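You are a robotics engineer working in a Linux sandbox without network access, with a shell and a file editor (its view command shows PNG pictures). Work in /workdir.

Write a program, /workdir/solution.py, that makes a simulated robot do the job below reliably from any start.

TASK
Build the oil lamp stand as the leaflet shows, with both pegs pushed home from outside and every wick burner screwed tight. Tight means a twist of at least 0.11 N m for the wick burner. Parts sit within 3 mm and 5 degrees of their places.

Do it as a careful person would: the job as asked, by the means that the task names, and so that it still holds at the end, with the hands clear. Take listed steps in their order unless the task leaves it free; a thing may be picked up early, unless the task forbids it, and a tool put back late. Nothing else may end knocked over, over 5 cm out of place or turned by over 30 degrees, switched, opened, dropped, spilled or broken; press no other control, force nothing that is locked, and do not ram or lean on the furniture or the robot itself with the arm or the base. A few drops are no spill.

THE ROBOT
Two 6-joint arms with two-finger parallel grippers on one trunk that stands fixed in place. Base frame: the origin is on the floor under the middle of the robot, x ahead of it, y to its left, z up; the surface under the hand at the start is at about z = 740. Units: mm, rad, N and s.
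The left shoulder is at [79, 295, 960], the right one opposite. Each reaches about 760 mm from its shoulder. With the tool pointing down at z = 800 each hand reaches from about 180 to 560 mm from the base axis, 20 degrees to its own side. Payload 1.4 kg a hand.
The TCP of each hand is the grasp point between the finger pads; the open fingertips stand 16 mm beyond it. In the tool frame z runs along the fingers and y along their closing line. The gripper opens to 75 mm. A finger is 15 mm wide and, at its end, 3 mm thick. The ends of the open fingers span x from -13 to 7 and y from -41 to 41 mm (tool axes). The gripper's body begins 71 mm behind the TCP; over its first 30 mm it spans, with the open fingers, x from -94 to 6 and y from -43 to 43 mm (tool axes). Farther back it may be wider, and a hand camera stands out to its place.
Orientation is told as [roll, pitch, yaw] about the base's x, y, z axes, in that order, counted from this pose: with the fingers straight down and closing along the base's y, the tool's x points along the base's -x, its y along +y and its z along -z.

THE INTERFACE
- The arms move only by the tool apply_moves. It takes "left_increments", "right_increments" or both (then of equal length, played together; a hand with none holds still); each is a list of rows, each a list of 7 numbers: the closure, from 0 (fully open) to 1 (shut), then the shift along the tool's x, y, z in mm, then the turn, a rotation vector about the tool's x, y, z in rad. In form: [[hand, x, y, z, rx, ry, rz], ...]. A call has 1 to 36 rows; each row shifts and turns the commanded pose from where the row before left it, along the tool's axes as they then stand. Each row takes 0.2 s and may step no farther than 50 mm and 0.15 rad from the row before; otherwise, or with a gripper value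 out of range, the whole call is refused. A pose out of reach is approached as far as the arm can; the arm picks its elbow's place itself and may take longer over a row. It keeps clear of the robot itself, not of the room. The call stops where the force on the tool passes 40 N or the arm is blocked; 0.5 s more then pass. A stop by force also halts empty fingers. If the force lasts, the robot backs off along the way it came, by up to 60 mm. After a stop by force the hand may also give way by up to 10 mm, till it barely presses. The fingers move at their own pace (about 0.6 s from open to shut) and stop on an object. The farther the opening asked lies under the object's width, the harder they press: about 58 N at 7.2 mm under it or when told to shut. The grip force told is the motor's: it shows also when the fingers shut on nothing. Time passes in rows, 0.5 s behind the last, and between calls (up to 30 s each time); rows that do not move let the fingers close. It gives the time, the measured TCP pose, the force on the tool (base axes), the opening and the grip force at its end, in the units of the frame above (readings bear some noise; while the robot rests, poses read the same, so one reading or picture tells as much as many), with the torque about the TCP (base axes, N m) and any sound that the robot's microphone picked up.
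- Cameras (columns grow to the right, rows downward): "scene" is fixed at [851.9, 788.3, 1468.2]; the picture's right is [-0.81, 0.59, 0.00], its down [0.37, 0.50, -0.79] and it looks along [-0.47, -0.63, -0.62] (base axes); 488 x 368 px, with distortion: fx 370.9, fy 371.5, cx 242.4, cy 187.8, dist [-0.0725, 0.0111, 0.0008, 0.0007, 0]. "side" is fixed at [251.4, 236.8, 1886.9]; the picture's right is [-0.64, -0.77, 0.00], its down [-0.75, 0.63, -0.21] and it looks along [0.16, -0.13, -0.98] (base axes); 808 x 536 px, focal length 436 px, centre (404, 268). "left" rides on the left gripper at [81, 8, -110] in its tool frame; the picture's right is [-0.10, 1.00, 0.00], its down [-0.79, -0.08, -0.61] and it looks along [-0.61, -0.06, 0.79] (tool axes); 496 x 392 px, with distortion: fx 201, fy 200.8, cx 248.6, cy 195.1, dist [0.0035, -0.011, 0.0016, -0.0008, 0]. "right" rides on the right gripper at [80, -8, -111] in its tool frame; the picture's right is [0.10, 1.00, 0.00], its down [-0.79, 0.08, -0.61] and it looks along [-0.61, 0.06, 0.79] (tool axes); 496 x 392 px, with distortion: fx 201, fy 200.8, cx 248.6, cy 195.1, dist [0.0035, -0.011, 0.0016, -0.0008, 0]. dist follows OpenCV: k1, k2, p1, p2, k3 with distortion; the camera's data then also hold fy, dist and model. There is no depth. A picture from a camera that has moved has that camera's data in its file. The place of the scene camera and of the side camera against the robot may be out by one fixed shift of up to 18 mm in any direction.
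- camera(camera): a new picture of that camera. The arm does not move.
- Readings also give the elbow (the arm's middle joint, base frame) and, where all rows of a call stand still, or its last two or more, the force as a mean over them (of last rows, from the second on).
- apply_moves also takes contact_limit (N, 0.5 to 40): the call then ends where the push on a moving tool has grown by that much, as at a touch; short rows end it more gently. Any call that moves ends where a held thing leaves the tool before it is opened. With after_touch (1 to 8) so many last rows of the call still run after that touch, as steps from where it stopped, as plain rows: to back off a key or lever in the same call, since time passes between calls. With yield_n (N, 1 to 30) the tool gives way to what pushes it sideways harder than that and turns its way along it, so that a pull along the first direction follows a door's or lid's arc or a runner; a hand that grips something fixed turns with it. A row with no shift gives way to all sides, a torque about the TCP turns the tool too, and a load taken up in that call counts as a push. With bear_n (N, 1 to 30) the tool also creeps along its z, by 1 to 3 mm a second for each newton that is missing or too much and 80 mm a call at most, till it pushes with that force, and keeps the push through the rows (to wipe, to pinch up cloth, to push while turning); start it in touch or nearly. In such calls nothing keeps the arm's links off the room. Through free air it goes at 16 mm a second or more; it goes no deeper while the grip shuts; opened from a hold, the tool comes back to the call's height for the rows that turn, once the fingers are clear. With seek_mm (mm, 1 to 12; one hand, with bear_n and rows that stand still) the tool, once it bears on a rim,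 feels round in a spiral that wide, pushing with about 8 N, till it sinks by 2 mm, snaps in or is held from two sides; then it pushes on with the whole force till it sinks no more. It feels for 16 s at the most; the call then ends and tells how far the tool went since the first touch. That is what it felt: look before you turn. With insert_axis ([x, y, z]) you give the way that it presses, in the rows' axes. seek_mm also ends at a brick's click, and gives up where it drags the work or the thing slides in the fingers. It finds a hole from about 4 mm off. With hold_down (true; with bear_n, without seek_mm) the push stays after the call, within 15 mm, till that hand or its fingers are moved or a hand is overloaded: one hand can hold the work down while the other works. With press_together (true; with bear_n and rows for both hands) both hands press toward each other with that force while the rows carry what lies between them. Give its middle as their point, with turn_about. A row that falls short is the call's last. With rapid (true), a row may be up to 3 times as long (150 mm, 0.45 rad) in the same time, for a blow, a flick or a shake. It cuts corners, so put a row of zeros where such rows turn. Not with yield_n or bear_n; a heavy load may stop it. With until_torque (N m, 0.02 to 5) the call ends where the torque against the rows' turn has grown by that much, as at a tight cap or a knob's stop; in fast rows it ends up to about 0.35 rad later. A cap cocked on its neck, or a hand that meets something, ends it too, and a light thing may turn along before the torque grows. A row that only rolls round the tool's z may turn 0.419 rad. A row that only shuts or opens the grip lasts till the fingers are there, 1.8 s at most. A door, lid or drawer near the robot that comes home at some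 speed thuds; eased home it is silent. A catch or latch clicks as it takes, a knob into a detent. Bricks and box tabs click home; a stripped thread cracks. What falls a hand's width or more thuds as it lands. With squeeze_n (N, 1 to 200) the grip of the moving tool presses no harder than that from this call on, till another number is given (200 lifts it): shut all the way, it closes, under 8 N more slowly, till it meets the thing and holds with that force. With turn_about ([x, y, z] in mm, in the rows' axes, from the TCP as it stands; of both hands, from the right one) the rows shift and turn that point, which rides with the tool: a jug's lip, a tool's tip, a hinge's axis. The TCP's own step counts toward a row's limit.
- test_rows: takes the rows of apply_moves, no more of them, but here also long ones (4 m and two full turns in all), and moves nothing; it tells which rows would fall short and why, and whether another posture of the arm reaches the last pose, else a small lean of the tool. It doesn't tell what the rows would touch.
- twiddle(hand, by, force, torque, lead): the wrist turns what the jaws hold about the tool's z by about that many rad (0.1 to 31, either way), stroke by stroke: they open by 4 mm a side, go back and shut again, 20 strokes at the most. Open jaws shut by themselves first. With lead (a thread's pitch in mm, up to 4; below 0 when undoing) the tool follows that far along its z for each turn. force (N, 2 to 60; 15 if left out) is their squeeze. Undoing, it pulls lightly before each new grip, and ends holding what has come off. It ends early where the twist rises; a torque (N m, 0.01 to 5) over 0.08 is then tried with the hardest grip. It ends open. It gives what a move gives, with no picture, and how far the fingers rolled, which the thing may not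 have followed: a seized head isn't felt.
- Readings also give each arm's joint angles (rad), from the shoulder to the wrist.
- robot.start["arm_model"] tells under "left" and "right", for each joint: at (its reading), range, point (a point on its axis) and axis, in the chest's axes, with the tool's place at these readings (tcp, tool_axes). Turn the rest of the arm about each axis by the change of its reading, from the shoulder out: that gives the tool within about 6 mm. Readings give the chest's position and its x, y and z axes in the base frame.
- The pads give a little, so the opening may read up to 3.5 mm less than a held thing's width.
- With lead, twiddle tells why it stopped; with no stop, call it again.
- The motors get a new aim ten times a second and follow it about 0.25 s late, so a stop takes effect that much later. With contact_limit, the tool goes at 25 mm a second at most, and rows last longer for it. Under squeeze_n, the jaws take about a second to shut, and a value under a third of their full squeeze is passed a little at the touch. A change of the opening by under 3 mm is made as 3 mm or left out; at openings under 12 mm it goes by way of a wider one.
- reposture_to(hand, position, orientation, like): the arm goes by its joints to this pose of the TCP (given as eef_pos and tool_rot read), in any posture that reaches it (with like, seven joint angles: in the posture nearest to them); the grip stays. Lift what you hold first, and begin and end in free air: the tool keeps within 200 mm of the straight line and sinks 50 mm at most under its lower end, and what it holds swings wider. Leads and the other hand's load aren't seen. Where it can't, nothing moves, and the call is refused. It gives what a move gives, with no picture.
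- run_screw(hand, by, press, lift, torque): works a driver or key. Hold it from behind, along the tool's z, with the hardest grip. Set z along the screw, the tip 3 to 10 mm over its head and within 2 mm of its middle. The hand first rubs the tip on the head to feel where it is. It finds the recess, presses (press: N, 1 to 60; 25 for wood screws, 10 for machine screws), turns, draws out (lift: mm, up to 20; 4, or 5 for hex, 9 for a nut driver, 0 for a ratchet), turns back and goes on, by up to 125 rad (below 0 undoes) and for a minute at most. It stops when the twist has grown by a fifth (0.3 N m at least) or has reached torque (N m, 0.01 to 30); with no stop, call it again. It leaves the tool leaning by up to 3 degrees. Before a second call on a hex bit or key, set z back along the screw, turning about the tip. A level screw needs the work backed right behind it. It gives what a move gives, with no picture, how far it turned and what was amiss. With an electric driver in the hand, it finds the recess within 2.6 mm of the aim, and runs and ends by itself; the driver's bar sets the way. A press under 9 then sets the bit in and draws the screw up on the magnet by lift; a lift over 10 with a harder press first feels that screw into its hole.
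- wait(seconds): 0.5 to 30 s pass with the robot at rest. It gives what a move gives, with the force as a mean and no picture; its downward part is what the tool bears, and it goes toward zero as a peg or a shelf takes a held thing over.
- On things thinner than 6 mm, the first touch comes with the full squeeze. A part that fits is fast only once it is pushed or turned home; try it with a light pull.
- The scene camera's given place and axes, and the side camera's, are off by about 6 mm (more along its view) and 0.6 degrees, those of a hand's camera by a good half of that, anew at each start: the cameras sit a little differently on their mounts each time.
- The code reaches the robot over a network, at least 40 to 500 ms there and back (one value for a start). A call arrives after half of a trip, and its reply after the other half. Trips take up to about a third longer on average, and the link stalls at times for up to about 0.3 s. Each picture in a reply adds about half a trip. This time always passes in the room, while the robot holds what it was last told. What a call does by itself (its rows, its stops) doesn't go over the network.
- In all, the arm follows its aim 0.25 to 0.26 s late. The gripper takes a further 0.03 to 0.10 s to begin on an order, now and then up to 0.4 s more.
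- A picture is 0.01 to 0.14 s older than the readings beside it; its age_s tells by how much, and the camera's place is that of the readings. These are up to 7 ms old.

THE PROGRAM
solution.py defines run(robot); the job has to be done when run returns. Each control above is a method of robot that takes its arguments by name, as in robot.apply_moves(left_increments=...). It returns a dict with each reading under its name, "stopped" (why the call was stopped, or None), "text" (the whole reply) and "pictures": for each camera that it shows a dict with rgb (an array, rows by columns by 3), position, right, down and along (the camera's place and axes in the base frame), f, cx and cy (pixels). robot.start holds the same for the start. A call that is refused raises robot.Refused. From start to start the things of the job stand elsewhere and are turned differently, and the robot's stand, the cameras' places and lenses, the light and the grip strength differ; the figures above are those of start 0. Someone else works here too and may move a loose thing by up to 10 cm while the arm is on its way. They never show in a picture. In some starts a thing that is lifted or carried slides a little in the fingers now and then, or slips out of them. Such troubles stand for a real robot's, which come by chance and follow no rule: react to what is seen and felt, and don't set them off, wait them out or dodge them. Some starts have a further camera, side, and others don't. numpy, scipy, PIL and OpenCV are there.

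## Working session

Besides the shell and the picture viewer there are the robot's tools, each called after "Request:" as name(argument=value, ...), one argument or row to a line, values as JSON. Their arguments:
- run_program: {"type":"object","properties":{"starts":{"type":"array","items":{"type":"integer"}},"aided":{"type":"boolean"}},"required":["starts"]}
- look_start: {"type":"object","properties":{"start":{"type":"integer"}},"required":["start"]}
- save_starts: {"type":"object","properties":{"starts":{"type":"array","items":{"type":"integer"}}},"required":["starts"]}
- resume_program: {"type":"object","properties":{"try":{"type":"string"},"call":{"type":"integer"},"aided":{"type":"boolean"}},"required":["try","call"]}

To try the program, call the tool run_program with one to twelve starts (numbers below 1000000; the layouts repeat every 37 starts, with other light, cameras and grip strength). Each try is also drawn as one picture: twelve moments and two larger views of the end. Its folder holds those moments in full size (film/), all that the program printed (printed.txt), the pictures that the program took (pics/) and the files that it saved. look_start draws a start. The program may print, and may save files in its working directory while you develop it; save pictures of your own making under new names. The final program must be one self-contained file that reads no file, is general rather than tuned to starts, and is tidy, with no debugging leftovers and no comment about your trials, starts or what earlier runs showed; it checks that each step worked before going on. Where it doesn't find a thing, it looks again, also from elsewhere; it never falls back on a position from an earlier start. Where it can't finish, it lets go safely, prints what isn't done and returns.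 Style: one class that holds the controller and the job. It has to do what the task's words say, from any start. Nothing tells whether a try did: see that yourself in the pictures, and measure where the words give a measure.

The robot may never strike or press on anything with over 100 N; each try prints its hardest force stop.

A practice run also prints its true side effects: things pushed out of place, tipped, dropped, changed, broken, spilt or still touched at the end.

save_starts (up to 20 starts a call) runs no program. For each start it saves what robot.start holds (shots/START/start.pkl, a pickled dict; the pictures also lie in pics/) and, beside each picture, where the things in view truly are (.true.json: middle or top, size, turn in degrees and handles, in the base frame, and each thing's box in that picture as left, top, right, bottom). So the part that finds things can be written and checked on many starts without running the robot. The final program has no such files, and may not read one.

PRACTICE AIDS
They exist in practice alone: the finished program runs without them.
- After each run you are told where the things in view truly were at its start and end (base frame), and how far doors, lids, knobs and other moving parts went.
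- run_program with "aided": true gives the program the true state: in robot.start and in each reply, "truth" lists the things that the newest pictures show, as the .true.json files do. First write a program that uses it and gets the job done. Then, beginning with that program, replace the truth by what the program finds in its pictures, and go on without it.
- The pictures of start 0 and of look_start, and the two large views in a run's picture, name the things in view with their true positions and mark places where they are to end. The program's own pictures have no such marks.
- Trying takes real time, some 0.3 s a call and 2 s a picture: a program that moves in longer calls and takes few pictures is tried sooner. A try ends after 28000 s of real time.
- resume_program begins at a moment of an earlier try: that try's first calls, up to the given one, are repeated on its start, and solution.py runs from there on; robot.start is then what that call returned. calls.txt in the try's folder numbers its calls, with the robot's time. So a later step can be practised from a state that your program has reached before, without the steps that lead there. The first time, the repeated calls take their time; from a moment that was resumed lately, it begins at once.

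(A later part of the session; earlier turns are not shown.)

```bash
cd /workdir && cat src/c_est.py
```

```text
# ---------------------------------------------------------------- controller and job

OFFSETS = np.array([9, 7, 6, 35, 35, 40]) * 1e-3  # how far the joints' zeros may be out
GIVE = np.array([0, -2, -1, -19, -4, 0]) * 1e-3  # how they usually yield to the hand's weight
PLAY = np.array([1.2, 1.2, 1.5, 2.5, 2.5, 3.0]) * 1e-3  # joint error that no calibration explains
MODEL_ERROR = spread(0.12, 0.0012)
STANDOFF, SLACK = 45.0, 9.0  # how far the hand stops short of a part, and each finger beside it
LIFT = 15 * Z
PITCH = 2.0
# Where each hand looks over the table from: x, y, heading and tilt.
LOOKOUTS = [(320, 190, -0.3, 0.1), (300, 130, -0.9, 0.1), (420, 140, -0.6, 0.25), (510, 200, -0.25, 0.25),
            (490, 430, 0, 0.2), (330, 520, 0.8, 0.15), (270, 300, 0.9, 0.05), (300, 390, 0.1, 0.1)]
SQUEEZE = {"post": 40, "rail": 45, "peg": 45, "green": 25, "yellow": 25, "burner": 30, "chimney": 12,
           "finial": 35}


class Setback(Exception):
    """A step did not go as planned."""


class LampStand:
    """The controller of both arms, and the job."""

    def __init__(self, robot):
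        self.robot, self.reading = robot, robot.start
        self.random = np.random.default_rng(0)
        self.covariance, self.nodes, self.things = np.zeros((0, 0)), [], []
        self.steps, self.hints, self.mishaps, self.upset = leaflet(), [], [], False
        self.table_top, self.peg_pushes = np.zeros(CELLS.shape[:2]), 0
        self.note_clutter(170.0 * (CELLS[:, :, 0, 0] > 200))
        self.arms = [self.new_arm("left", 1), self.new_arm("right", -1)]

    # ------------------------------------------------------------ estimation

    def new_node(self, covariance, **fields):
        """Adds six unknowns to the filter: a frame on a parent, or one value for each joint."""
        count = len(self.covariance)
        self.covariance = np.pad(self.covariance, (0, 6))
        self.covariance[count:, count:] = covariance
        self.nodes.append(Record(at=slice(count, count + 6), **fields))
        return self.nodes[-1]

    def new_arm(self, name, side):
        """An arm of unknown errors. These are known to leave the TCP true at its home place."""
        read_pose = self.read_pose(name)
        arm = Record(name=name, side=side, joints=backward(side, aimed([310, 300 * side, 960], 0, 0)),
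                     mount=inverse(read_pose) @ camera_pose(self.reading["pictures"][name]),
                     table=np.float32([-0.15, 0.09]), lead=np.array([-STICTION, STICTION]),
                     closure=0.0, load=None, parked=False)
        arm.offset, arm.give, arm.play = (
            self.new_node(np.diag(size ** 2), value=mean)
            for size, mean in ((OFFSETS, np.zeros(6)), (np.abs(GIVE) + 0.003, GIVE), (PLAY, np.zeros(6))))
        arm.foot = self.new_node(spread([20, 20, 8], 0.003), parent=None, frame=shift(shoulder(side)))
        arm.tool = self.new_node(spread(2, 0.012), parent=arm, frame=np.eye(4))
        arm.camera = self.new_node(spread([2.5, 2, 3.5], 0.005), parent=arm.tool, frame=arm.mount)
        arm.image = self.new_node(spread(0, 0), parent=None, frame=np.eye(4))  # of what it holds
        tool, slopes = self.locate(arm.tool)
        information = np.diag([0.4, 0.4, 0.4, 0, 0, 0])
        self.update(slopes, information, information @ difference(forward(side, arm.joints), tool))
        self.note_joints(arm, backward(side, read_pose))
        arm.aim = arm.joints.copy()
        return arm

    def true_joints(self, arm, joints):
        return joints + arm.offset.value + arm.play.value + arm.give.value * sag(joints)

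    def locate(self, node):
        """The pose of a node in the room, and how it depends on the filter's unknowns."""
        if node is None:
            return np.eye(4), np.zeros((6, len(self.covariance)))
        is_arm = hasattr(node, "joints")
        parent, slopes = self.locate(node.foot if is_arm else node.parent)
        if is_arm:
            joints = self.true_joints(node, node.joints)
            frame = parent @ shift(-shoulder(node.side)) @ forward(node.side, joints)
            turns = jacobian(node.side, joints)
            own = [(node.offset, turns), (node.play, turns),
                   (node.give, turns * sag(joints))]
        else:
            frame, own = parent @ node.frame, [(node, np.eye(6))]
        slopes = lever(frame[:3, 3] - parent[:3, 3]) @ slopes
        for unknown, effect in own:
            slopes[:, unknown.at] += twice(parent[:3, :3]) @ effect
        return frame, slopes

    def where(self, node):
        return self.locate(node)[0]

    def relative(self, node, other):
        """The pose of a node, and how its place against another node depends on the unknowns."""
        (frame, slopes), (origin, others) = self.locate(node), self.locate(other)
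        return frame, slopes - lever(frame[:3, 3] - origin[:3, 3]) @ others

    def update(self, slopes, information, pull):
        """One Kalman step, with a measurement in information form."""
        cross = self.covariance @ slopes.T
        gain = cross @ np.linalg.inv(np.eye(6) + information @ (slopes @ cross + MODEL_ERROR))
        self.covariance -= gain @ information @ cross.T
        self.covariance = (self.covariance + self.covariance.T) / 2
        steps = gain @ pull
        for node in self.nodes:
            if hasattr(node, "value"):
                node.value = node.value + steps[node.at]
            else:
                node.frame = nudged(node.frame, steps[node.at])

    def loosen(self, node, covariance):
        """Makes a node less certain, by a covariance in the room's axes."""
        axes = twice(self.where(node.parent)[:3, :3])
        self.covariance[node.at, node.at] += axes.T @ covariance @ axes

    def attach(self, node, parent):
        """Lets a node ride on another from now on, where it now is."""
        frame, slopes = self.relative(node, parent)
        origin = self.where(parent)
        change = np.eye(len(self.covariance))
        change[node.at] = twice(origin[:3, :3].T) @ slopes
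        self.covariance = change @ self.covariance @ change.T
        node.parent, node.frame = parent, inverse(origin) @ frame

    def assume(self, node, parent, frame, covariance):
        """Forgets where a node was and puts it at a frame on a parent."""
        self.covariance[node.at], self.covariance[:, node.at] = 0, 0
        node.parent, node.frame = parent, frame
        self.loosen(node, covariance)

    def note_joints(self, arm, joints):
        """Takes over new joint readings; the play changes as the joints travel."""
        travel = np.abs(joints - arm.joints)
        kept = np.exp(-travel / 0.4 - travel.sum() / 1.5)
        arm.joints, arm.play.value = joints, arm.play.value * kept
        self.covariance[arm.play.at] *= kept[:, None]
        self.covariance[:, arm.play.at] *= kept
        self.covariance[arm.play.at, arm.play.at] += np.diag((1 - kept ** 2) * PLAY ** 2)

    def new_thing(self, kind, frame, covariance):
        thing = self.new_node(covariance, kind=kind, shape=SHAPES[kind], parent=None, frame=frame,
                              eyes=[], trusted=False, misses=0, votes=0, seen=None, seat=None)
        self.things.append(thing)
        return thing

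    def forget(self, thing):
        for node in self.nodes:
            if getattr(node, "parent", None) is thing:
                self.attach(node, None)
        self.things.remove(thing)
        self.nodes.remove(thing)
        self.covariance = np.delete(np.delete(self.covariance, thing.at, 0), thing.at, 1)
        for index, node in enumerate(self.nodes):
            node.at = slice(6 * index, 6 * index + 6)

    def sure(self, kind):
        """The parts of a kind that were seen from enough places."""
        return [thing for thing in self.things if thing.kind == kind and thing.trusted]

    def missing(self):
        return [kind for kind, count in COUNTS.items() if len(self.sure(kind)) < count]

    # ------------------------------------------------------------ seeing

    def gap(self, arm):
        return float(self.reading[arm.name + "_finger_gap"])

    def picture(self, arm):
        return self.robot.camera(camera=arm.name)["pictures"][arm.name]

    def view(self, arm, picture):
        """The view that a picture of a hand camera gives, with both hands masked out."""
        self.note_joints(arm, backward(arm.side, camera_pose(picture) @ inverse(arm.mount)))
        view = view_of(picture, self.where(arm.camera))
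        view.arm, tool, gap = arm, self.where(arm.tool), self.gap(arm)
        slider = np.array([[7, 23, -68.5], [7, -35, -68.5], [7, -35, -90], [7, 23, -90]]) + gap / 2 * Y
        housing = np.array([[-5, -44, -72], [-5, 44, -72], [-5, 50, -130], [-5, -50, -130]])
        for corners in (*on_fingers(FINGER, gap), slider * [1, arm.side, 1], housing):
            fill(view.covered, project(view, apply(tool, corners)))
        other = self.other(arm)
        for *centre, radius in np.column_stack(self.balls(other, other.joints, self.gap(other))):
            away = depth(view, np.array(centre))
            if away > 40:
                cv2.circle(view.covered, np.rint(project(view, np.array(centre))).astype(int).tolist(),
                           int((radius + 6) * view.focal[0] / away), 1, -1)
        view.covered = widened(view.covered, 3)
        self.note_table(view)
        return view

    def note_table(self, view):
        """Finds the blue of the table, which all other colours are counted from."""
        grid = np.mgrid[220:760:10, -480:480:10, TABLE:TABLE + 1].reshape(3, -1).T
        values = read(view.chroma, project(view, grid)[:, None])[:, 0]
        values = values[in_sight(view, grid) & (values[:, 1] - values[:, 0] > 0.14)]
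        if len(values) > 150:
            view.arm.table = np.median(values, 0)
        view.table = view.arm.table

    def calibrate_camera(self, view):
        """Finds where the camera sits on the hand, from the outline of the fingers."""
        frame, slopes = self.relative(view.arm.tool, view.arm.camera)
        bare = Record(**{**vars(view), "covered": np.zeros_like(view.covered)})
        found = fit(bare, finger_shape(self.gap(view.arm)), frame,
                    slopes @ self.covariance @ slopes.T + MODEL_ERROR, solids_of([]), self.random)
        if found and found.support > 0.6:
            self.update(slopes, found.information / 4, found.pull / 4)
            view.frame = self.where(view.arm.camera)
        return found

    def blockers(self, but):
        return solids_of([(thing.shape, self.where(thing)) for thing in self.things
                          if thing is not but and thing.kind != "chimney"])

    def match(self, view, thing, doubt=0):
        """Fits one thing to a view, within its own uncertainty and some further doubt."""
        view.frame = self.where(view.arm.camera)
        frame, slopes = self.relative(view.arm.image if thing is view.arm.load else thing, view.arm.camera)
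        covariance = slopes @ self.covariance @ slopes.T + MODEL_ERROR + doubt
        found = fit(view, thing.shape, frame, covariance, self.blockers(thing), self.random)
        if found:
            found.slopes = slopes
            found.good = (found.support > (0.5 if np.all(doubt == 0) else 0.58) and found.weakest > 0.35
                          and (found.colour > 0.3 or thing.trusted and found.support > 0.65 > 2 * found.bare)
                          and found.step @ np.linalg.solve(covariance, found.step) < 25
                          and found.count * found.support > 14)
        return found

    def measure(self, view, thing, doubt=0):
        """Lets the filter learn from a thing in a view, if it is there."""
        found = thing.seen = self.match(view, thing, doubt)
        if not (found and found.good):
            return False
        self.loosen(thing, np.zeros((6, 6)) + 4 * doubt)
        self.update(found.slopes, found.information, found.pull)
        view.frame = self.where(view.arm.camera)
        if found.support > 0.62 and found.share > 0.5:
            thing.misses = 0
            if all(np.linalg.norm(view.frame[:3, 3] - eye) > 60 for eye in thing.eyes):
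                thing.eyes = thing.eyes[-4:] + [view.frame[:3, 3]]
                thing.trusted |= len(thing.eyes) >= (5 if self.toppled(thing) else 2)
        if thing.kind == "finial" and thing.parent is None and self.upright(thing):
            self.orient(view, thing)
        return True

    def orient(self, view, finial):
        """Turns the finial as its outline in all views so far suggests; edges alone may mislead."""
        frames = shift(finial.frame[:3, 3]) @ turns(36)[:18]
        match = (likeness(view, finial.shape.colour) - 0.5) * (1 - view.covered)
        finial.votes = finial.votes + np.array(
            [match[silhouette(view, [(finial.shape, frame)]) > 0].sum() for frame in frames])
        best = frames[finial.votes.argmax()]
        if abs(best[:3, 0] @ finial.frame[:3, 1]) > 0.25:
            finial.frame = best
            self.loosen(finial, spread(0, [0, 0, 0.15]))

    def sliding(self, thing, size, turn):
        """The doubt about a thing that may have been moved along what it rests on."""
        return spread([size, size, 0], [0, 0, turn * (thing.kind not in ROUND or not self.upright(thing))])

    def upright(self, thing):
        return abs(self.where(thing)[2, 2]) > 0.9

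    def toppled(self, thing):
        """Whether a part rests in a way that is unusual for it."""
        return thing.kind != "finial" and self.upright(thing) == (thing.kind == "peg")

    def state(self):
        return self.covariance.copy(), [dict(vars(node)) for node in self.nodes]

    def restore(self, state):
        self.covariance = state[0].copy()
        for node, fields in zip(self.nodes, state[1]):
            vars(node).update(fields)

    def track(self, view):
        """Measures all things in a view. In doubt, the match that most of them agree with counts."""
        sizes = []
        for thing in self.things:
            points = apply(self.where(thing), thing.shape.skin)
            sizes.append(in_sight(view, points).sum() / np.linalg.norm(points - view.frame[:3, 3], axis=1).mean())
            thing.seen = None
        things = [self.things[index] for index in np.argsort(sizes)[::-1] if sizes[index] > 0.01]
        slopes = [self.relative(thing, view.arm.camera)[1][:3] for thing in things]
        if all(np.trace(each @ self.covariance @ each.T) < 7 ** 2 for each in slopes[:3]):
            for thing in things:
                self.measure(view, thing)
            return
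        start, outcomes = self.state(), []
        for first in sorted(things, key=lambda thing: thing.kind in ("base", "rail", "chimney"))[:6]:
            self.restore(start)
            rest = [thing for thing in [first] + [thing for thing in things if thing is not first]
                    if not self.measure(view, thing)]
            rest = [thing for thing in rest if not self.measure(view, thing) and self.amiss(thing)]
            outcomes.append((sum(thing.seen.support for thing in things if self.found(thing)), self.state()))
            if len(rest) <= len(things) / 6:
                break
        self.restore(max(outcomes, key=lambda each: each[0])[1])
        view.frame = self.where(view.arm.camera)

    def found(self, thing):
        return bool(thing.seen and thing.seen.good)

    def amiss(self, thing):
        """Whether the last view should have shown a thing well, and did not."""
        return bool(thing.seen and not thing.seen.good and thing.seen.share > 0.6 and thing.seen.count > 18)

    def weed(self, view):
        """Follows the loose parts that have shifted, and forgets those that are not there."""
        for thing in [thing for thing in self.things if self.amiss(thing) and thing.parent is None]:
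            bare = thing.seen.bare
            if not thing.trusted:
                self.forget(thing)
            elif not self.measure(view, thing, self.sliding(thing, 3, 0.05)):
                thing.misses += 6 if bare > 0.75 else 3 if bare > 0.5 else 0.5
                if thing.misses > 5 and thing.kind not in ("base", "rail"):
                    self.lose(thing)
        for thing in sorted(self.things, key=lambda thing: len(thing.eyes)):
            if thing.seen and thing.parent is None and thing.kind not in ("base", "rail") and self.clashes(thing):
                self.forget(thing)

    def clashes(self, thing):
        points = apply(self.where(thing), np.vstack([thing.shape.skin, thing.shape.solids[:, :3]]))
        return distance(points, solids_of(self.bodies(thing))).min() < -5

    def lose(self, thing):
        self.hints += [self.where(thing)[:3, 3]] * 3
        self.forget(thing)

    def guess(self, view, kinds, patch, ignored):
        """Adds the part that explains a patch best, if one does."""
        guesses = sorted(((overlap, kind, frame) for kind in kinds
                          for overlap, frame in propose(view, kind, patch, ignored, TABLE) if overlap > 0.5),
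                         key=lambda each: -each[0])
        best, choice = 0.66, None
        for overlap, kind, rest in guesses[:4]:
            blind = kind == "finial" and rest[2, 2] > 0.9  # the patch may not show how it is turned
            for frame in rest @ turns(10)[:5 if blind else 1]:
                thing = self.new_thing(kind, frame, spread(0.1, 0.002))
                away = np.linalg.norm((frame - view.frame)[:3, 3])
                found = self.match(view, thing, self.sliding(thing, away / 50, 0.2 if blind else 0.12))
                if (found and found.good and np.linalg.eigvalsh(found.information[:2, :2])[0] > 0.05
                        and not self.clashes(thing)):
                    score = found.support + (overlap - 0.75) / 4 - 0.1 * self.toppled(thing)
                    if score > best:
                        best, choice = score, (kind, nudged(frame, found.step * [1, 1, 0, 0, 0, 1]))
                self.forget(thing)
        if choice:
            thing = self.new_thing(*choice, spread(0.1, 0.002))
            self.measure(view, thing, self.sliding(thing, 4, 0.1))
        elif guesses:
            self.hints.insert(0, guesses[0][2][:3, 3])

    def discover(self, view):
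        """Looks for the missing parts among the patches that no known part accounts for."""
        for colour in COLOURS:
            kinds = [kind for kind in self.missing() if SHAPES[kind].colour == colour]
            if not kinds:
                continue
            known = widened(silhouette(view, self.bodies()), 2)
            ignored = known | view.covered
            if {"base", "rail"} <= {thing.kind for thing in self.things}:
                ignored |= backdrop(view, known)
            for patch in patches(view, colour, ignored):
                self.guess(view, kinds, patch, ignored)
        for thing in list(self.things):
            if not thing.trusted and thing.kind not in self.missing():
                self.forget(thing)

    def look(self, arm, picture=None):
        view = self.view(arm, picture or self.picture(arm))
        self.track(view)
        stand = [seat.thing for seat in self.seats() if seat.thing]
        if sum(map(self.amiss, stand)) > sum(map(self.found, stand)):
            self.loosen(stand[0], self.sliding(stand[0], 8, 0.03))
            self.track(view)
        view.found, view.amiss = sum(map(self.found, self.things)), sum(map(self.amiss, self.things))
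        self.weed(view)
        self.discover(view)
        return view

    def note_clutter(self, heights):
        """Keeps the distance of each cell from the unknown things, which stand this high."""
        near = distance(CELLS[:, :, 1].reshape(-1, 3), solids_of(self.bodies())) < 10
        self.heights = heights * ~near.reshape(heights.shape)
        empty = CELLS[..., 2] >= TABLE + self.heights[..., None]
        empty[-1, -1, 0] = False
        self.clutter = np.float32(ndimage.distance_transform_edt(empty) * CELL - CELL)
```

```bash
cd /workdir && cat src/d_mov.py
```

```text
    # ------------------------------------------------------------ reach and clearance

    def other(self, arm):
        return self.arms[arm is self.arms[0]]

    def reach(self, arm, tools, spare=0.03):
        """The joint readings that truly put the tool at these poses; NaN where none do."""
        foot = arm.foot.frame @ shift(-shoulder(arm.side))
        true = backward(arm.side, inverse(foot) @ tools @ inverse(arm.tool.frame))
        joints = true - arm.offset.value - arm.play.value
        for _ in range(2):
            joints = joints + true - self.true_joints(arm, joints)
        inside = ((joints > LOWEST + spare) & (joints < HIGHEST - spare)).all(-1)
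        return np.where((inside & (joints[..., 2] > 0.38 + 2 * spare))[..., None], joints, np.nan)

    def frames(self, arm, joints):
        """The true displacement of the links, and the true pose of the tool."""
        foot = arm.foot.frame @ shift(-shoulder(arm.side))
        frames = foot @ links(arm.side, self.true_joints(arm, joints))
        return frames, frames[..., 5, :, :] @ TOOL @ arm.tool.frame

    def balls(self, arm, joints, gap, load=None):
        """Centres and radii of balls that cover the arm, and what it carries."""
        frames, tool = self.frames(arm, joints)
        hand = [hand_balls(gap)]
        if load:
            hand.append(np.pad(apply(load.frame, load.shape.skin), ((0, 0), (0, 1))))
        groups = [(tool, np.concatenate(hand))]
        groups += [(frames[..., index, :, :], rows) for index, rows in LINK_BALLS.items()]
        return (np.concatenate([apply(frame, rows[:, :3]) for frame, rows in groups], -2),
                np.concatenate([rows[:, 3] for _, rows in groups]))

    def bodies(self, *but):
        return [(thing.shape, self.where(thing)) for thing in self.things if thing not in but]

    def clearance(self, arm, joints, gap, solids, load=None):
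        """For each posture, the least room between the arm and anything else."""
        centres, radii = self.balls(arm, joints, gap, load)
        points = centres.reshape(-1, 3)
        room = np.minimum(distance(points, solids), points[:, 2] - TABLE + 2)
        room = np.minimum(room, sample(self.clutter, points))
        as_read = apply(forward(arm.side, joints), HAND_BALLS[:, :3])  # by this the robot guards itself
        guard = distance(as_read.reshape(-1, 3), solids_of(TRUNK)).reshape(as_read.shape[:-1])
        return np.minimum((room.reshape(centres.shape[:-1]) - radii).min(-1),
                          (guard - HAND_BALLS[:, 3]).min(-1))

    def obstacles(self, arm):
        """All that a moving arm has to keep off: the things, the trunk and the other arm."""
        other = self.other(arm)
        centres, radii = self.balls(other, other.joints, self.gap(other))
        limbs = [(Record(solids=[np.r_[centre, [radius + 15] * 3, 1]]), np.eye(4))
                 for centre, radius in zip(centres, radii) if radius > 25]
        return solids_of(self.bodies(arm.load) + TRUNK + limbs)

    def route(self, arm, goal, gap):
        """Postures that lead the arm to a goal, clear of everything."""
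        solids, ends = self.obstacles(arm), np.array([arm.joints, goal])
        tools = self.frames(arm, ends)[1]
        inward = unit((shoulder(arm.side) - tools[:, :3, 3]) * [1, 1, 0])
        moves = [shift(up * Z + back * inward) @ tools
                 for up in (25, 60, 110, 170, 240) for back in (0, 50, 120, 200)]
        swings = self.random.uniform(*np.sort(ends[:, 0]) + [-0.3, 0.3], 40) * -arm.side
        places = shoulder(arm.side) + apply(spin(swings[:, None] * Z), self.random.uniform(
            [[220, 0, -60]], [[520, 0, 160]], (40, 1, 3)))[:, 0]
        moves.append(aimed(places, swings, self.random.uniform(0, 0.9, 40)))
        stops = self.reach(arm, np.concatenate(moves))
        stops = stops[np.isfinite(stops[:, 0])]
        margin = 22.0
        stops = np.concatenate([ends, stops[self.clearance(arm, stops, gap, solids, arm.load) > 8]])
        tight = np.minimum(self.clearance(arm, ends, gap, solids, arm.load) - 2, margin)
        costs = np.linalg.norm((stops[:, None] - stops) * SWEEP, axis=-1) + 15
        checked = {}
        for least in (margin, 8.0, 3.0):
            open_costs = costs.copy()
            for _ in range(120):
                before = csgraph.dijkstra(open_costs, indices=1, return_predecessors=True)[1]
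                if before[0] < 0:
                    break
                way = [0]
                while way[-1] != 1:
                    way.append(before[way[-1]])
                for leg in zip(way, way[1:]):
                    if leg not in checked:
                        postures = np.linspace(*stops[list(leg)], int(costs[leg] / 10) + 2)
                        away = np.linalg.norm((postures[:, None] - ends) * SWEEP, axis=-1)
                        checked[leg] = (self.clearance(arm, postures, gap, solids, arm.load),
                                        (tight + 0.15 * away).min(1))
                    room, allowed = checked[leg]
                    if (room < np.minimum(allowed, least)).any():
                        open_costs[leg] = open_costs[leg[::-1]] = np.inf
                        break
                else:
                    return stops[way]
        raise Setback("no clear way for the %s arm" % arm.name)

    # ------------------------------------------------------------ moving

    def read_pose(self, name):
        turn = Rotation.from_euler("xyz", self.reading[name + "_tool_rot"]).as_matrix()
        return pose(turn, self.reading[name + "_eef_pos"]) @ DOWN

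    def take(self, reply):
        self.reading = reply
        for arm in self.arms:
            joints = backward(arm.side, self.read_pose(arm.name))
            told = np.delete(reply[arm.name + "_joint angles"], 2)
            self.note_joints(arm, joints if np.abs(joints - told).max() < 0.003 else told)
        return reply

    def send(self, aims, **options):
        """Plays lists of commanded postures, one list for each arm that is to move."""
        paths = [np.vstack([arm.aim, path]) for arm, path in aims]
        while True:
            rows = [rows_between(forward(arm.side, path)) for (arm, _), path in zip(aims, paths)]
            long = np.flatnonzero(np.max([np.linalg.norm(each.reshape(-1, 2, 3), axis=2) / [48, 0.145]
                                          for each in rows], (0, 2)) > 1)
            if not len(long):
                break
            paths = [np.insert(path, long + 1, (path[long] + path[long + 1]) / 2, 0) for path in paths]
        for first in range(0, len(rows[0]), 36):
            for (arm, _), path, each in zip(aims, paths, rows):
                options[arm.name + "_increments"] = [[arm.closure, *row]
                                                     for row in each[first:first + 36].tolist()]
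                arm.aim = path[:first + 37][-1]
            if self.take(self.robot.apply_moves(**options))["stopped"]:
                for arm, _ in aims:
                    self.relax(arm)
                return False
        return True

    def with_lead(self, arm, path):
        """Commands that make the joints follow a path although they stick."""
        pull, result = np.zeros(6), []
        for step, joints in zip(np.diff(path, axis=0, prepend=[arm.joints]), path):
            pull = np.clip(pull + step / 0.0012, -1, 1)
            result.append(joints + arm.lead.mean(0) + pull * (arm.lead[1] - arm.lead[0]) / 2)
        arm.pull = pull
        return np.clip(result, LOWEST + 0.003, HIGHEST - 0.003)

    def follow(self, ways, pace, learn=True):
        """Moves arms together along lists of postures, at so many mm a row at most."""
        lengths = np.max([np.linalg.norm(np.diff(way, axis=0) * SWEEP, axis=1) for _, way in ways], 0)
        marks = np.r_[0, np.cumsum(lengths + 1e-6)]
        time = np.linspace(0, 1, int(1.5 * marks[-1] / pace) + 3)[1:]
        share = np.r_[time * time * (3 - 2 * time), 1]
        aims = [(arm, self.with_lead(arm, np.column_stack(
            [np.interp(share * marks[-1], marks, column) for column in np.transpose(way)])))
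            for arm, way in ways]
        if not self.send(aims):
            raise Setback("the arm met something")
        for arm, way in ways if learn else ():
            short = way[-1] - arm.joints
            if np.abs(short).max() > 0.014:
                self.relax(arm)
            else:
                arm.lead = arm.lead + short * (0.1 + 0.3 * np.array([arm.pull < -0.9, arm.pull > 0.9]))
                arm.lead = np.clip(arm.lead, [-2 * STICTION, 0 * STICTION], [0 * STICTION, 2 * STICTION])

    def relax(self, arm):
        """Commands the arm to be just where it is, after a call that changed its command."""
        arm.aim = arm.joints + arm.lead.mean(0)
        tool = forward(arm.side, arm.aim)
        self.take(self.robot.reposture_to(
            hand=arm.name, position=tool[:3, 3].tolist(), like=np.insert(arm.aim, 2, 0).tolist(),
            orientation=Rotation.from_matrix((tool @ DOWN)[:3, :3]).as_euler("xyz").tolist()))

    def through(self, arm, tools):
        """The present posture, and those that take the tool on through these poses."""
        way = self.reach(arm, tools, spare=0.0)
        if np.isnan(way).any():
            raise Setback("out of the %s arm's reach" % arm.name)
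        return np.vstack([arm.joints, way])

    def glide(self, arm, tool, pace=12.0, learn=True):
        self.follow([(arm, self.through(arm, between(self.where(arm.tool), tool)))], pace, learn)

    def travel(self, arm, tool, gap=None, alone=True):
        if alone:
            self.park(self.other(arm))
        arm.parked, goal = False, self.reach(arm, tool, spare=0.0)
        if np.isnan(goal).any():
            raise Setback("out of the %s arm's reach" % arm.name)
        cramped = gap and self.clearance(arm, arm.joints, gap, self.obstacles(arm)) < 4
        if gap is not None and not cramped:
            arm.closure = 1 - gap / OPENING
        self.follow([(arm, self.route(arm, goal, self.gap(arm) if gap is None or cramped else gap))], 35.0)
        if cramped:
            self.fingers([arm], gap)

    def park(self, arm):
        if not arm.parked:
            self.travel(arm, aimed([290, 430 * arm.side, 1000], 0.2 * arm.side, 0.15), OPENING, alone=False)
            arm.parked = True

    def miss(self, arm, tool, point=np.eye(4)):
        """The step that a point on the tool still has to make for the tool to be at a pose."""
        return difference(tool @ point, self.where(arm.tool) @ point)

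    def settle(self, arm, tool, tolerance, point=np.eye(4), tries=4):
        """Corrects the tool's pose till a point on it is within a tolerance; counts the moves."""
        for count in range(tries):
            if np.linalg.norm(self.miss(arm, tool, point) * [1, 1, 0.5, 25, 25, 25]) < tolerance:
                return count
            self.glide(arm, tool)
        return tries

    def fingers(self, arms, gap, **options):
        for arm in arms:
            arm.closure = float(np.clip(1 - gap / OPENING, 0, 1))
        self.send([(arm, [arm.aim] * 4) for arm in arms], **options)

    def loaded(self, arm, joints, wrench):
        """The command that makes the arm, in a posture, bear on something with a force and torque."""
        torques = wrench @ jacobian(arm.side, self.true_joints(arm, joints))
        bend = torques / STIFFNESS
        return joints + arm.lead.mean(0) + bend + np.clip(bend / 0.01, -1, 1) * STICTION

    def press(self, pushes):
        """Pushes with (arm, force, point) for a moment, and eases off again."""
        aims = []
        for arm, force, point in pushes:
            wrench = np.r_[force, np.cross(point - self.where(arm.tool)[:3, 3], force)]
            aims.append((arm, [self.loaded(arm, arm.joints, share * wrench)
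                               for share in (0.2, 0.4, 0.6, 0.8, 1, 1)]))
        self.send(aims)
        self.send([(arm, np.linspace(arm.aim, arm.joints + arm.lead.mean(0), 4)[1:])
                   for arm, _, _ in pushes])
```

```bash
cd /workdir && cat src/e_grip.py
```

```text
    # ------------------------------------------------------------ finding the parts

    def survey(self):
        """Looks over the whole table, and maps the parts and whatever else stands there."""
        tours = []
        for arm in self.arms:
            self.calibrate_camera(self.view(arm, self.robot.start["pictures"][arm.name]))
        for arm in self.arms:
            tours.append([])
            for x, y, heading, tilt in LOOKOUTS:
                self.travel(arm, aimed([x, y * arm.side, 972], heading * arm.side, tilt))
                tours[-1].append((arm, self.picture(arm), self.reading))
        views = self.map_out(tours)
        views += map(self.outline, self.hunt())
        for view in views:
            view.frame = self.frames(view.arm, view.joints)[1] @ view.arm.camera.frame
        top, heights = carve(views, self.bodies() + TRUNK)
        self.table_top = ndimage.distance_transform_edt(np.pad(top, 1))[1:-1, 1:-1] * CELL
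        self.note_clutter(heights)

    def outline(self, view):
        """Keeps no more of a view than where it shows the bare table."""
        view.cloth, view.joints = np.uint8(likeness(view, "cloth") > 0.5), view.arm.joints
        grey = view.image.mean(2)
        view.bright = np.uint8(grey > 0.7 * np.median(np.append(grey[view.cloth > 0], 80)))
        view.image = view.light = view.chroma = view.maps = None
        return view

    def map_out(self, tours):
        """Works through each arm's pictures twice, in one order after another till all agree."""
        blank, latest = self.state(), self.reading
        for attempt in range(12):
            del self.things[:], self.nodes[len(blank[1]):]
            first = 2 * (attempt // 2) % len(tours[0])
            shots = [shot for tour in tours[::(-1) ** attempt] for shot in tour[first:] + tour[:first]]
            for _ in range(2):
                self.restore(blank)
                together = np.reshape([lever(thing.frame[:3, 3] - 400 * X) for thing in self.things], (-1, 6))
                apart = np.kron(np.eye(len(self.things)), spread([3, 3, 0.1], [0.002, 0.002, 0.03]))
                self.covariance = block_diag(
                    self.covariance, apart + together @ spread([6, 6, 0], [0, 0, 0.02]) @ together.T)
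                views = []
                for arm, picture, reading in shots:
                    self.take(reading)
                    views.append(self.outline(self.look(arm, picture)))
            found, amiss = np.sum([(view.found, view.amiss) for view in views], 0)
            self.note_map(attempt, found, amiss)
            if amiss < found * (0.15 + 0.03 * attempt) and self.sure("base") and self.sure("rail"):
                break
        self.take(latest)
        return views

    def note_map(self, *values):
        pass

    def peek(self, point, nearest=170):
        """Looks at a point from one of the places that a hand can get to."""
        options, count = [], 400
        for arm in self.arms:
            swing = np.arctan2(*(point - shoulder(arm.side))[1::-1])
            tools = aimed(point, swing + self.random.uniform(-1.2, 1.2, count), self.random.uniform(0, 0.7, count))
            ranges = self.random.uniform(nearest, 450, count)
            rays = unit(self.random.uniform([-0.55, -0.6, 1], [-0.1, 0.6, 1], (count, 3)))
            tools = tools @ shift(-ranges[:, None] * rays - arm.mount[:3, 3])
            joints = self.reach(arm, tools, spare=0.08)
            able = np.flatnonzero(np.isfinite(joints[:, 0]))
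            for index in able[self.clearance(arm, joints[able], OPENING, self.obstacles(arm)) > 35]:
                eye = apply(tools[index], arm.mount[None, :3, 3])[0]
                screened = hidden((point + 60 * unit(eye - point))[None], eye, solids_of(self.bodies()))[0]
                cost = ranges[index] + self.random.uniform(0, 150) + 200 * screened + 40 * arm.parked
                options.append((cost + 300 * (np.linalg.norm(eye - self.where(arm.camera)[:3, 3]) < 90),
                                arm, tools[index]))
        if not options:
            return None
        _, arm, tool = min(options, key=lambda each: each[0])
        self.travel(arm, tool, OPENING)
        return self.look(arm)

    def hunt(self):
        """Takes more views, of the likeliest places first, while parts are missing."""
        for _ in range(12):
            if not self.missing():
                return
            places = [self.where(thing)[:3, 3] for thing in self.things if not thing.trusted]
            if places:
                place = places[self.random.integers(len(places))]
            elif self.hints:
                place = self.hints.pop()
            else:
                place = self.random.uniform([200, -600, TABLE], [750, 650, TABLE])
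            view = self.peek(np.r_[place[:2], TABLE + 20], nearest=250)
            if view:
                yield view

    # ------------------------------------------------------------ choosing moves

    def seats(self):
        return [seat for step in self.steps for seat in step]

    def seat_pose(self, seat, height=0.0):
        """Where a part belongs, or so much before that on its way in."""
        if seat.on is None:
            return self.where(seat.thing)
        under = self.where(seat.on.thing) if seat.on.thing else self.seat_pose(seat.on)
        return under @ seat.frame @ shift(height * Z)

    def planned(self, steps):
        return [(SHAPES[seat.kind], self.seat_pose(seat)) for step in steps for seat in step if not seat.thing]

    def loose(self, *kinds):
        return [thing for kind in kinds or GRIPS.keys() - {"rail"} for thing in self.sure(kind) if not thing.seat]

    def strain(self, joints):
        """A cost for postures near the ends of the joints' travel."""
        spare = np.minimum(joints - LOWEST, HIGHEST - joints).min(-1)
        return 0.12 / spare + 2 * ramp(joints[..., 2], 1.0, 0.4) ** 2 + 0.3 * joints[..., 5] ** 2

    def rate(self, arm, kind, frame, bodies, slack, way_in=LIFT):
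        """The cost of each grip, under each symmetry, on a part at a pose among other bodies."""
        choices = GRIPS[kind]
        tools = frame @ SYMMETRIES[kind] @ np.array([grip.frame for grip in choices])[:, None]
        widths = np.array([grip.width for grip in choices])[:, None]
        costs = np.full(tools.shape[:2], np.inf)
        joints = self.reach(arm, np.stack([tools, tools @ shift(-18 * Z), tools @ shift(-STANDOFF * Z),
                                           shift(way_in) @ tools]))
        able = np.isfinite(joints[..., 0]).all(0) & (tools[..., 2, 2] < 0.1)
        others = solids_of(bodies + TRUNK)
        for width in np.unique(widths[able.any(1)]):
            chosen, wide = able & (widths == width), min(width + 2 * slack, OPENING)
            room = np.full(chosen.shape, 99.0)
            for stage, gap in ((0, wide), (0, width), (1, wide), (2, wide), (3, width)):
                room[chosen] = np.minimum(room[chosen], self.clearance(arm, joints[stage][chosen], gap, others))
                chosen &= room > 1.5
            costs[chosen] = 4 / room[chosen] + self.strain(joints[0][chosen])
        lean = np.arctan2(-tools[..., 2, 0], -tools[..., 2, 2])
        for tool in self.mishaps:
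            costs += 5 * (np.linalg.norm((tools - tool) * [80, 80, 80, 1], axis=(-2, -1)) < 70)
        return (costs + 2 * (lean - 0.2) ** 2 + 3 * tools[..., 2, 1] ** 2
                + np.array([grip.cost for grip in choices])[:, None])

    def station(self, kind, frame, bodies, slack, way_in=LIFT, thing=None, seat=None):
        """A pose at which a part is taken or left, with the costs of all grips of both arms."""
        costs = np.array([self.rate(arm, kind, frame, bodies, slack, way_in) for arm in self.arms])
        return Record(kind=kind, frame=frame, thing=thing, seat=seat, costs=costs, best=costs.min(2))

    def start_of(self, thing, bodies):
        return self.station(thing.kind, self.where(thing), bodies, SLACK, thing=thing)

    def stops_for(self, thing):
        """Free places on the table where a part can be left, in the rests that may help."""
        bodies = self.bodies(thing) + self.planned(self.steps)
        grid = np.mgrid[250:500:15, -540:541:15, TABLE + 15:TABLE + 16].reshape(3, -1).T
        solids = solids_of(bodies + TRUNK)
        room = np.min([distance(grid, solids), sample(self.clutter, grid), sample(self.table_top, grid) + 10], 0)
        awkward = np.linalg.norm(np.abs(grid[:, :2]) - [350, 170], axis=1) / 8
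        families = RESTS[thing.kind][thing.kind == "peg":1 if self.upright(thing) and thing.kind != "peg" else None]
        stops = []
        for _ in range(8):
            best = np.argmax(np.minimum(room, 110) - awkward)
            for frame in shift(grid[best] - 15 * Z) @ np.concatenate([family[::2] for family in families]):
                skin = apply(frame, thing.shape.skin)
                if min(distance(skin, solids).min(), sample(self.clutter, skin).min(),
                       sample(self.table_top, skin).min() - 10) > 12:
                    stops.append(self.station(thing.kind, frame, bodies, SLACK))
                    stops[-1].best += (110 - min(room[best], 110)) / 30
            room = np.minimum(room, np.linalg.norm(grid - grid[best], axis=1) - 60)
        return stops

    def find_way(self, things, seats, ignored=()):
        """The first move of the cheapest way from a part to a seat or, with no seats, aside."""
        def link(one, two):
            return (one.best + two.best).min() if one.kind == two.kind else np.inf

        starts = [self.start_of(thing, self.bodies(thing, *ignored)) for thing in things]
        ends = [self.station(seat.kind, self.seat_pose(seat, seat.short),
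                             self.bodies(*ignored, *(thing for thing in things if thing.parent)), 5,
                             (seat.rim + 8) * self.seat_pose(seat)[:3, 2], seat=seat) for seat in seats]
        direct = np.array([[link(start, end) for end in ends] for start in starts])
        pairs = sorted(zip(*linear_sum_assignment(np.minimum(direct, 25))), key=lambda pair: direct[pair])
        if pairs and direct[pairs[0]] < 14:
            return self.move_between(starts[pairs[0][0]], ends[pairs[0][1]])
        for start in sorted(starts, key=lambda each: each.best.min()):
            if np.isinf(start.best.min()):
                break
            stops = self.stops_for(start.thing)
            nodes = [start, *stops, *ends]
            graph = np.array([[np.inf if one.seat else link(one, two) + 6 for two in nodes] for one in nodes])
            costs, before = csgraph.dijkstra(graph, indices=0, return_predecessors=True)
            costs[:len(nodes) - len(ends) if ends else 1] = np.inf
            if np.isfinite(costs.min()):
                first = costs.argmin()
                while before[first]:
                    first = before[first]
                return self.move_between(start, nodes[first])
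        return None

    def move_between(self, start, end):
        arm, index = np.unravel_index((start.best + end.best).argmin(), start.best.shape)
        taken, left = (SYMMETRIES[start.kind][each.costs[arm, index].argmin()] for each in (start, end))
        grip = GRIPS[start.kind][index]
        return Record(arm=self.arms[arm], thing=start.thing, end=end, width=grip.width,
                      turn=taken @ inverse(left), grip=left @ grip.frame)

    def in_the_way(self, things, arm, tools, gap):
        """Those of some things that the arm would touch with its tool at these poses."""
        centres, radii = self.balls(arm, self.reach(arm, tools, spare=0.0), gap)
        return [thing for thing in things if np.nanmin(distance(
            centres.reshape(-1, 3), solids_of([(thing.shape, self.where(thing))])).reshape(-1, len(radii)) - radii) < 2]

    def next_move(self, things, seats):
        """A move that brings one of these parts on, if need be by clearing a neighbour away."""
        move = self.find_way(things, seats)
        if move:
            return move
        movable = [thing for thing in self.loose() if thing not in things
                   and np.isfinite(self.start_of(thing, self.bodies(thing)).best.min())]
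        move = self.find_way(things, seats, movable)
        if move:
            tools = np.array([self.where(move.thing) @ move.turn, move.end.frame]) @ move.grip
            tools = np.concatenate([tools, tools @ shift(-18 * Z), tools @ shift(-STANDOFF * Z), shift(LIFT) @ tools])
            return self.clearing(self.in_the_way(movable, move.arm, tools, move.width + 2 * SLACK + 2))
        raise Setback("no grip reaches the %s" % things[0].kind)

    def clearing(self, things):
        move = self.find_way(things, []) if things else None
        if not move:
            raise Setback("there is no room to work")
        return move

    # ------------------------------------------------------------ taking and carrying

    def sight(self, arm, thing, doubt):
        """Takes a picture in which a thing has to be found, if need be a little out of place."""
        view = self.look(arm)
        return thing in self.things and (self.found(thing) or self.measure(view, thing, doubt))

    def in_tool_axes(self, arm, covariance, thing):
        """A covariance about the point of pinch in the tool's axes, as one of a thing's pose."""
        tool = self.where(arm.tool)
        change = lever(self.where(thing)[:3, 3] - apply(tool, PINCH[None])[0]) @ twice(tool[:3, :3])
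        return change @ covariance @ change.T

    def approach(self, arm, thing, grip, gap, alone=True):
        """Brings the open fingers round a part, and makes sure on the way that it is still there."""
        def at(back):
            return self.where(thing) @ grip @ shift(-back * Z)

        def check(needed):
            if not self.sight(arm, thing, self.sliding(thing, 5, 0.1)) and needed and thing in self.things:
                self.lose(thing)
            if thing not in self.things or (np.abs(difference(at(0), planned)) > [12] * 3 + [0.25] * 3).any():
                raise Setback("the %s is not where it was" % thing.kind)

        planned = at(0)
        far = self.reach(arm, between(at(STANDOFF), at(120)))
        if np.isfinite(far).all() and self.clearance(arm, far, gap, self.obstacles(arm)).min() > 5:
            self.travel(arm, at(120), gap, alone)
            check(needed=False)
            self.glide(arm, at(STANDOFF), pace=25)
        else:
            self.travel(arm, at(STANDOFF), gap, alone)
        check(needed=True)
        self.settle(arm, at(STANDOFF), 4, shift(PINCH), tries=1)
        self.glide(arm, at(12))
        check(needed=False)
        self.settle(arm, at(0), 1.5, shift(PINCH), tries=3)
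        if np.linalg.norm(self.miss(arm, at(0), shift(PINCH))[:3]) > 5:
            raise Setback("the hand does not get to the %s" % thing.kind)

    def shut_on(self, arms, thing, widths):
        self.fingers(arms, 0, squeeze_n=SQUEEZE[thing.kind])
        if not all(-5 < self.gap(arm) - width < 3 for arm, width in zip(arms, widths)):
            self.loosen(thing, self.sliding(thing, 4, 0.1))
            raise Setback("the fingers missed the %s" % thing.kind)

    def pick(self, move):
        arm, thing = move.arm, move.thing
        thing.frame = thing.frame @ move.turn
        self.approach(arm, thing, move.grip, min(move.width + 2 * SLACK, OPENING))
        self.shut_on([arm], thing, [move.width])
        arm.origin, arm.width = self.where(thing), self.gap(arm)
        self.hold(arm, thing, move.grip)
        self.look(arm)
        self.glide(arm, shift(LIFT) @ self.where(arm.tool))
        self.check_load(arm)

    def hold(self, arm, thing, grip):
        """Notes that the fingers have shut on a thing, and so have centred and squared it."""
        self.attach(thing, arm.tool)
        self.loosen(thing, self.in_tool_axes(arm, spread([0.7, 3, 0.3], [0.04, 0.006, 0.06]), thing))
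        arm.load = thing
        sight = unit(self.where(thing)[:3, 3] - self.where(arm.camera)[:3, 3])
        bias = spread(0.15, 0.006)
        bias[:3, :3] += 2.0 ** 2 * np.outer(sight, sight)
        self.assume(arm.image, thing, np.eye(4), bias)
        offset = difference(shift(PINCH), thing.frame @ grip @ shift(PINCH))
        slopes = np.zeros((6, len(self.covariance)))
        slopes[:, thing.at] = lever(PINCH - thing.frame[:3, 3])
        information = np.diag([0, 1 / 0.4 ** 2, 0, 1 / 0.01 ** 2, 0, 1 / 0.01 ** 2])
        self.update(slopes, information, information @ offset)

    def holds(self, arm):
        return self.gap(arm) > arm.width - 6

    def check_load(self, arm):
        """Looks how the carried thing now sits between the fingers."""
        thing = arm.load
        if not self.holds(arm):
            raise Setback("the %s slipped out" % thing.kind)
        self.loosen(thing, self.in_tool_axes(arm, spread([0.3, 0.05, 0.3], [0.002, 0.006, 0.002]), thing))
        doubt = self.in_tool_axes(arm, spread([4, 0.3, 4], [0.01, 0.15, 0.01]), thing)
        if not self.sight(arm, thing, doubt) and self.amiss(thing) and not self.sight(arm, thing, 4 * doubt):
            raise Setback("the %s is not seen in the hand" % thing.kind)

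    def carrying(self, arm, frame):
        """The tool pose that brings the carried thing to a pose."""
        return frame @ inverse(arm.load.frame)

    def align(self, arm, target, tolerance, rounds):
        """Brings the carried thing to a pose that a function gives, by sight."""
        for _ in range(rounds):
            self.check_load(arm)
            if self.settle(arm, self.carrying(arm, target()), tolerance, arm.load.frame) == 0:
                return

    def release(self, arm, parent):
        """Lets go of the carried thing and draws the hand back."""
        thing, arm.load = arm.load, None
        self.attach(thing, parent)
        self.loosen(thing, spread(1, np.array([1, 1, thing.kind not in ROUND]) * 0.02))
        self.fingers([arm], self.gap(arm) + 11)
        self.relax(arm)
        self.glide(arm, self.where(arm.tool) @ shift(-STANDOFF * Z))
        if not self.sight(arm, thing, spread(3, 0.06)):
            if thing in self.things:
                self.lose(thing)
            raise Setback("the %s did not stay where it was left" % thing.kind)

    def set_down(self, arm, frame):
        """Leaves the carried part on the table."""
        self.travel(arm, self.carrying(arm, shift(LIFT) @ frame))
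        self.align(arm, lambda: shift(6 * Z) @ frame, 1.5, rounds=2)
        self.glide(arm, self.carrying(arm, shift(-2 * Z) @ frame), pace=5, learn=False)
        self.release(arm, None)
```

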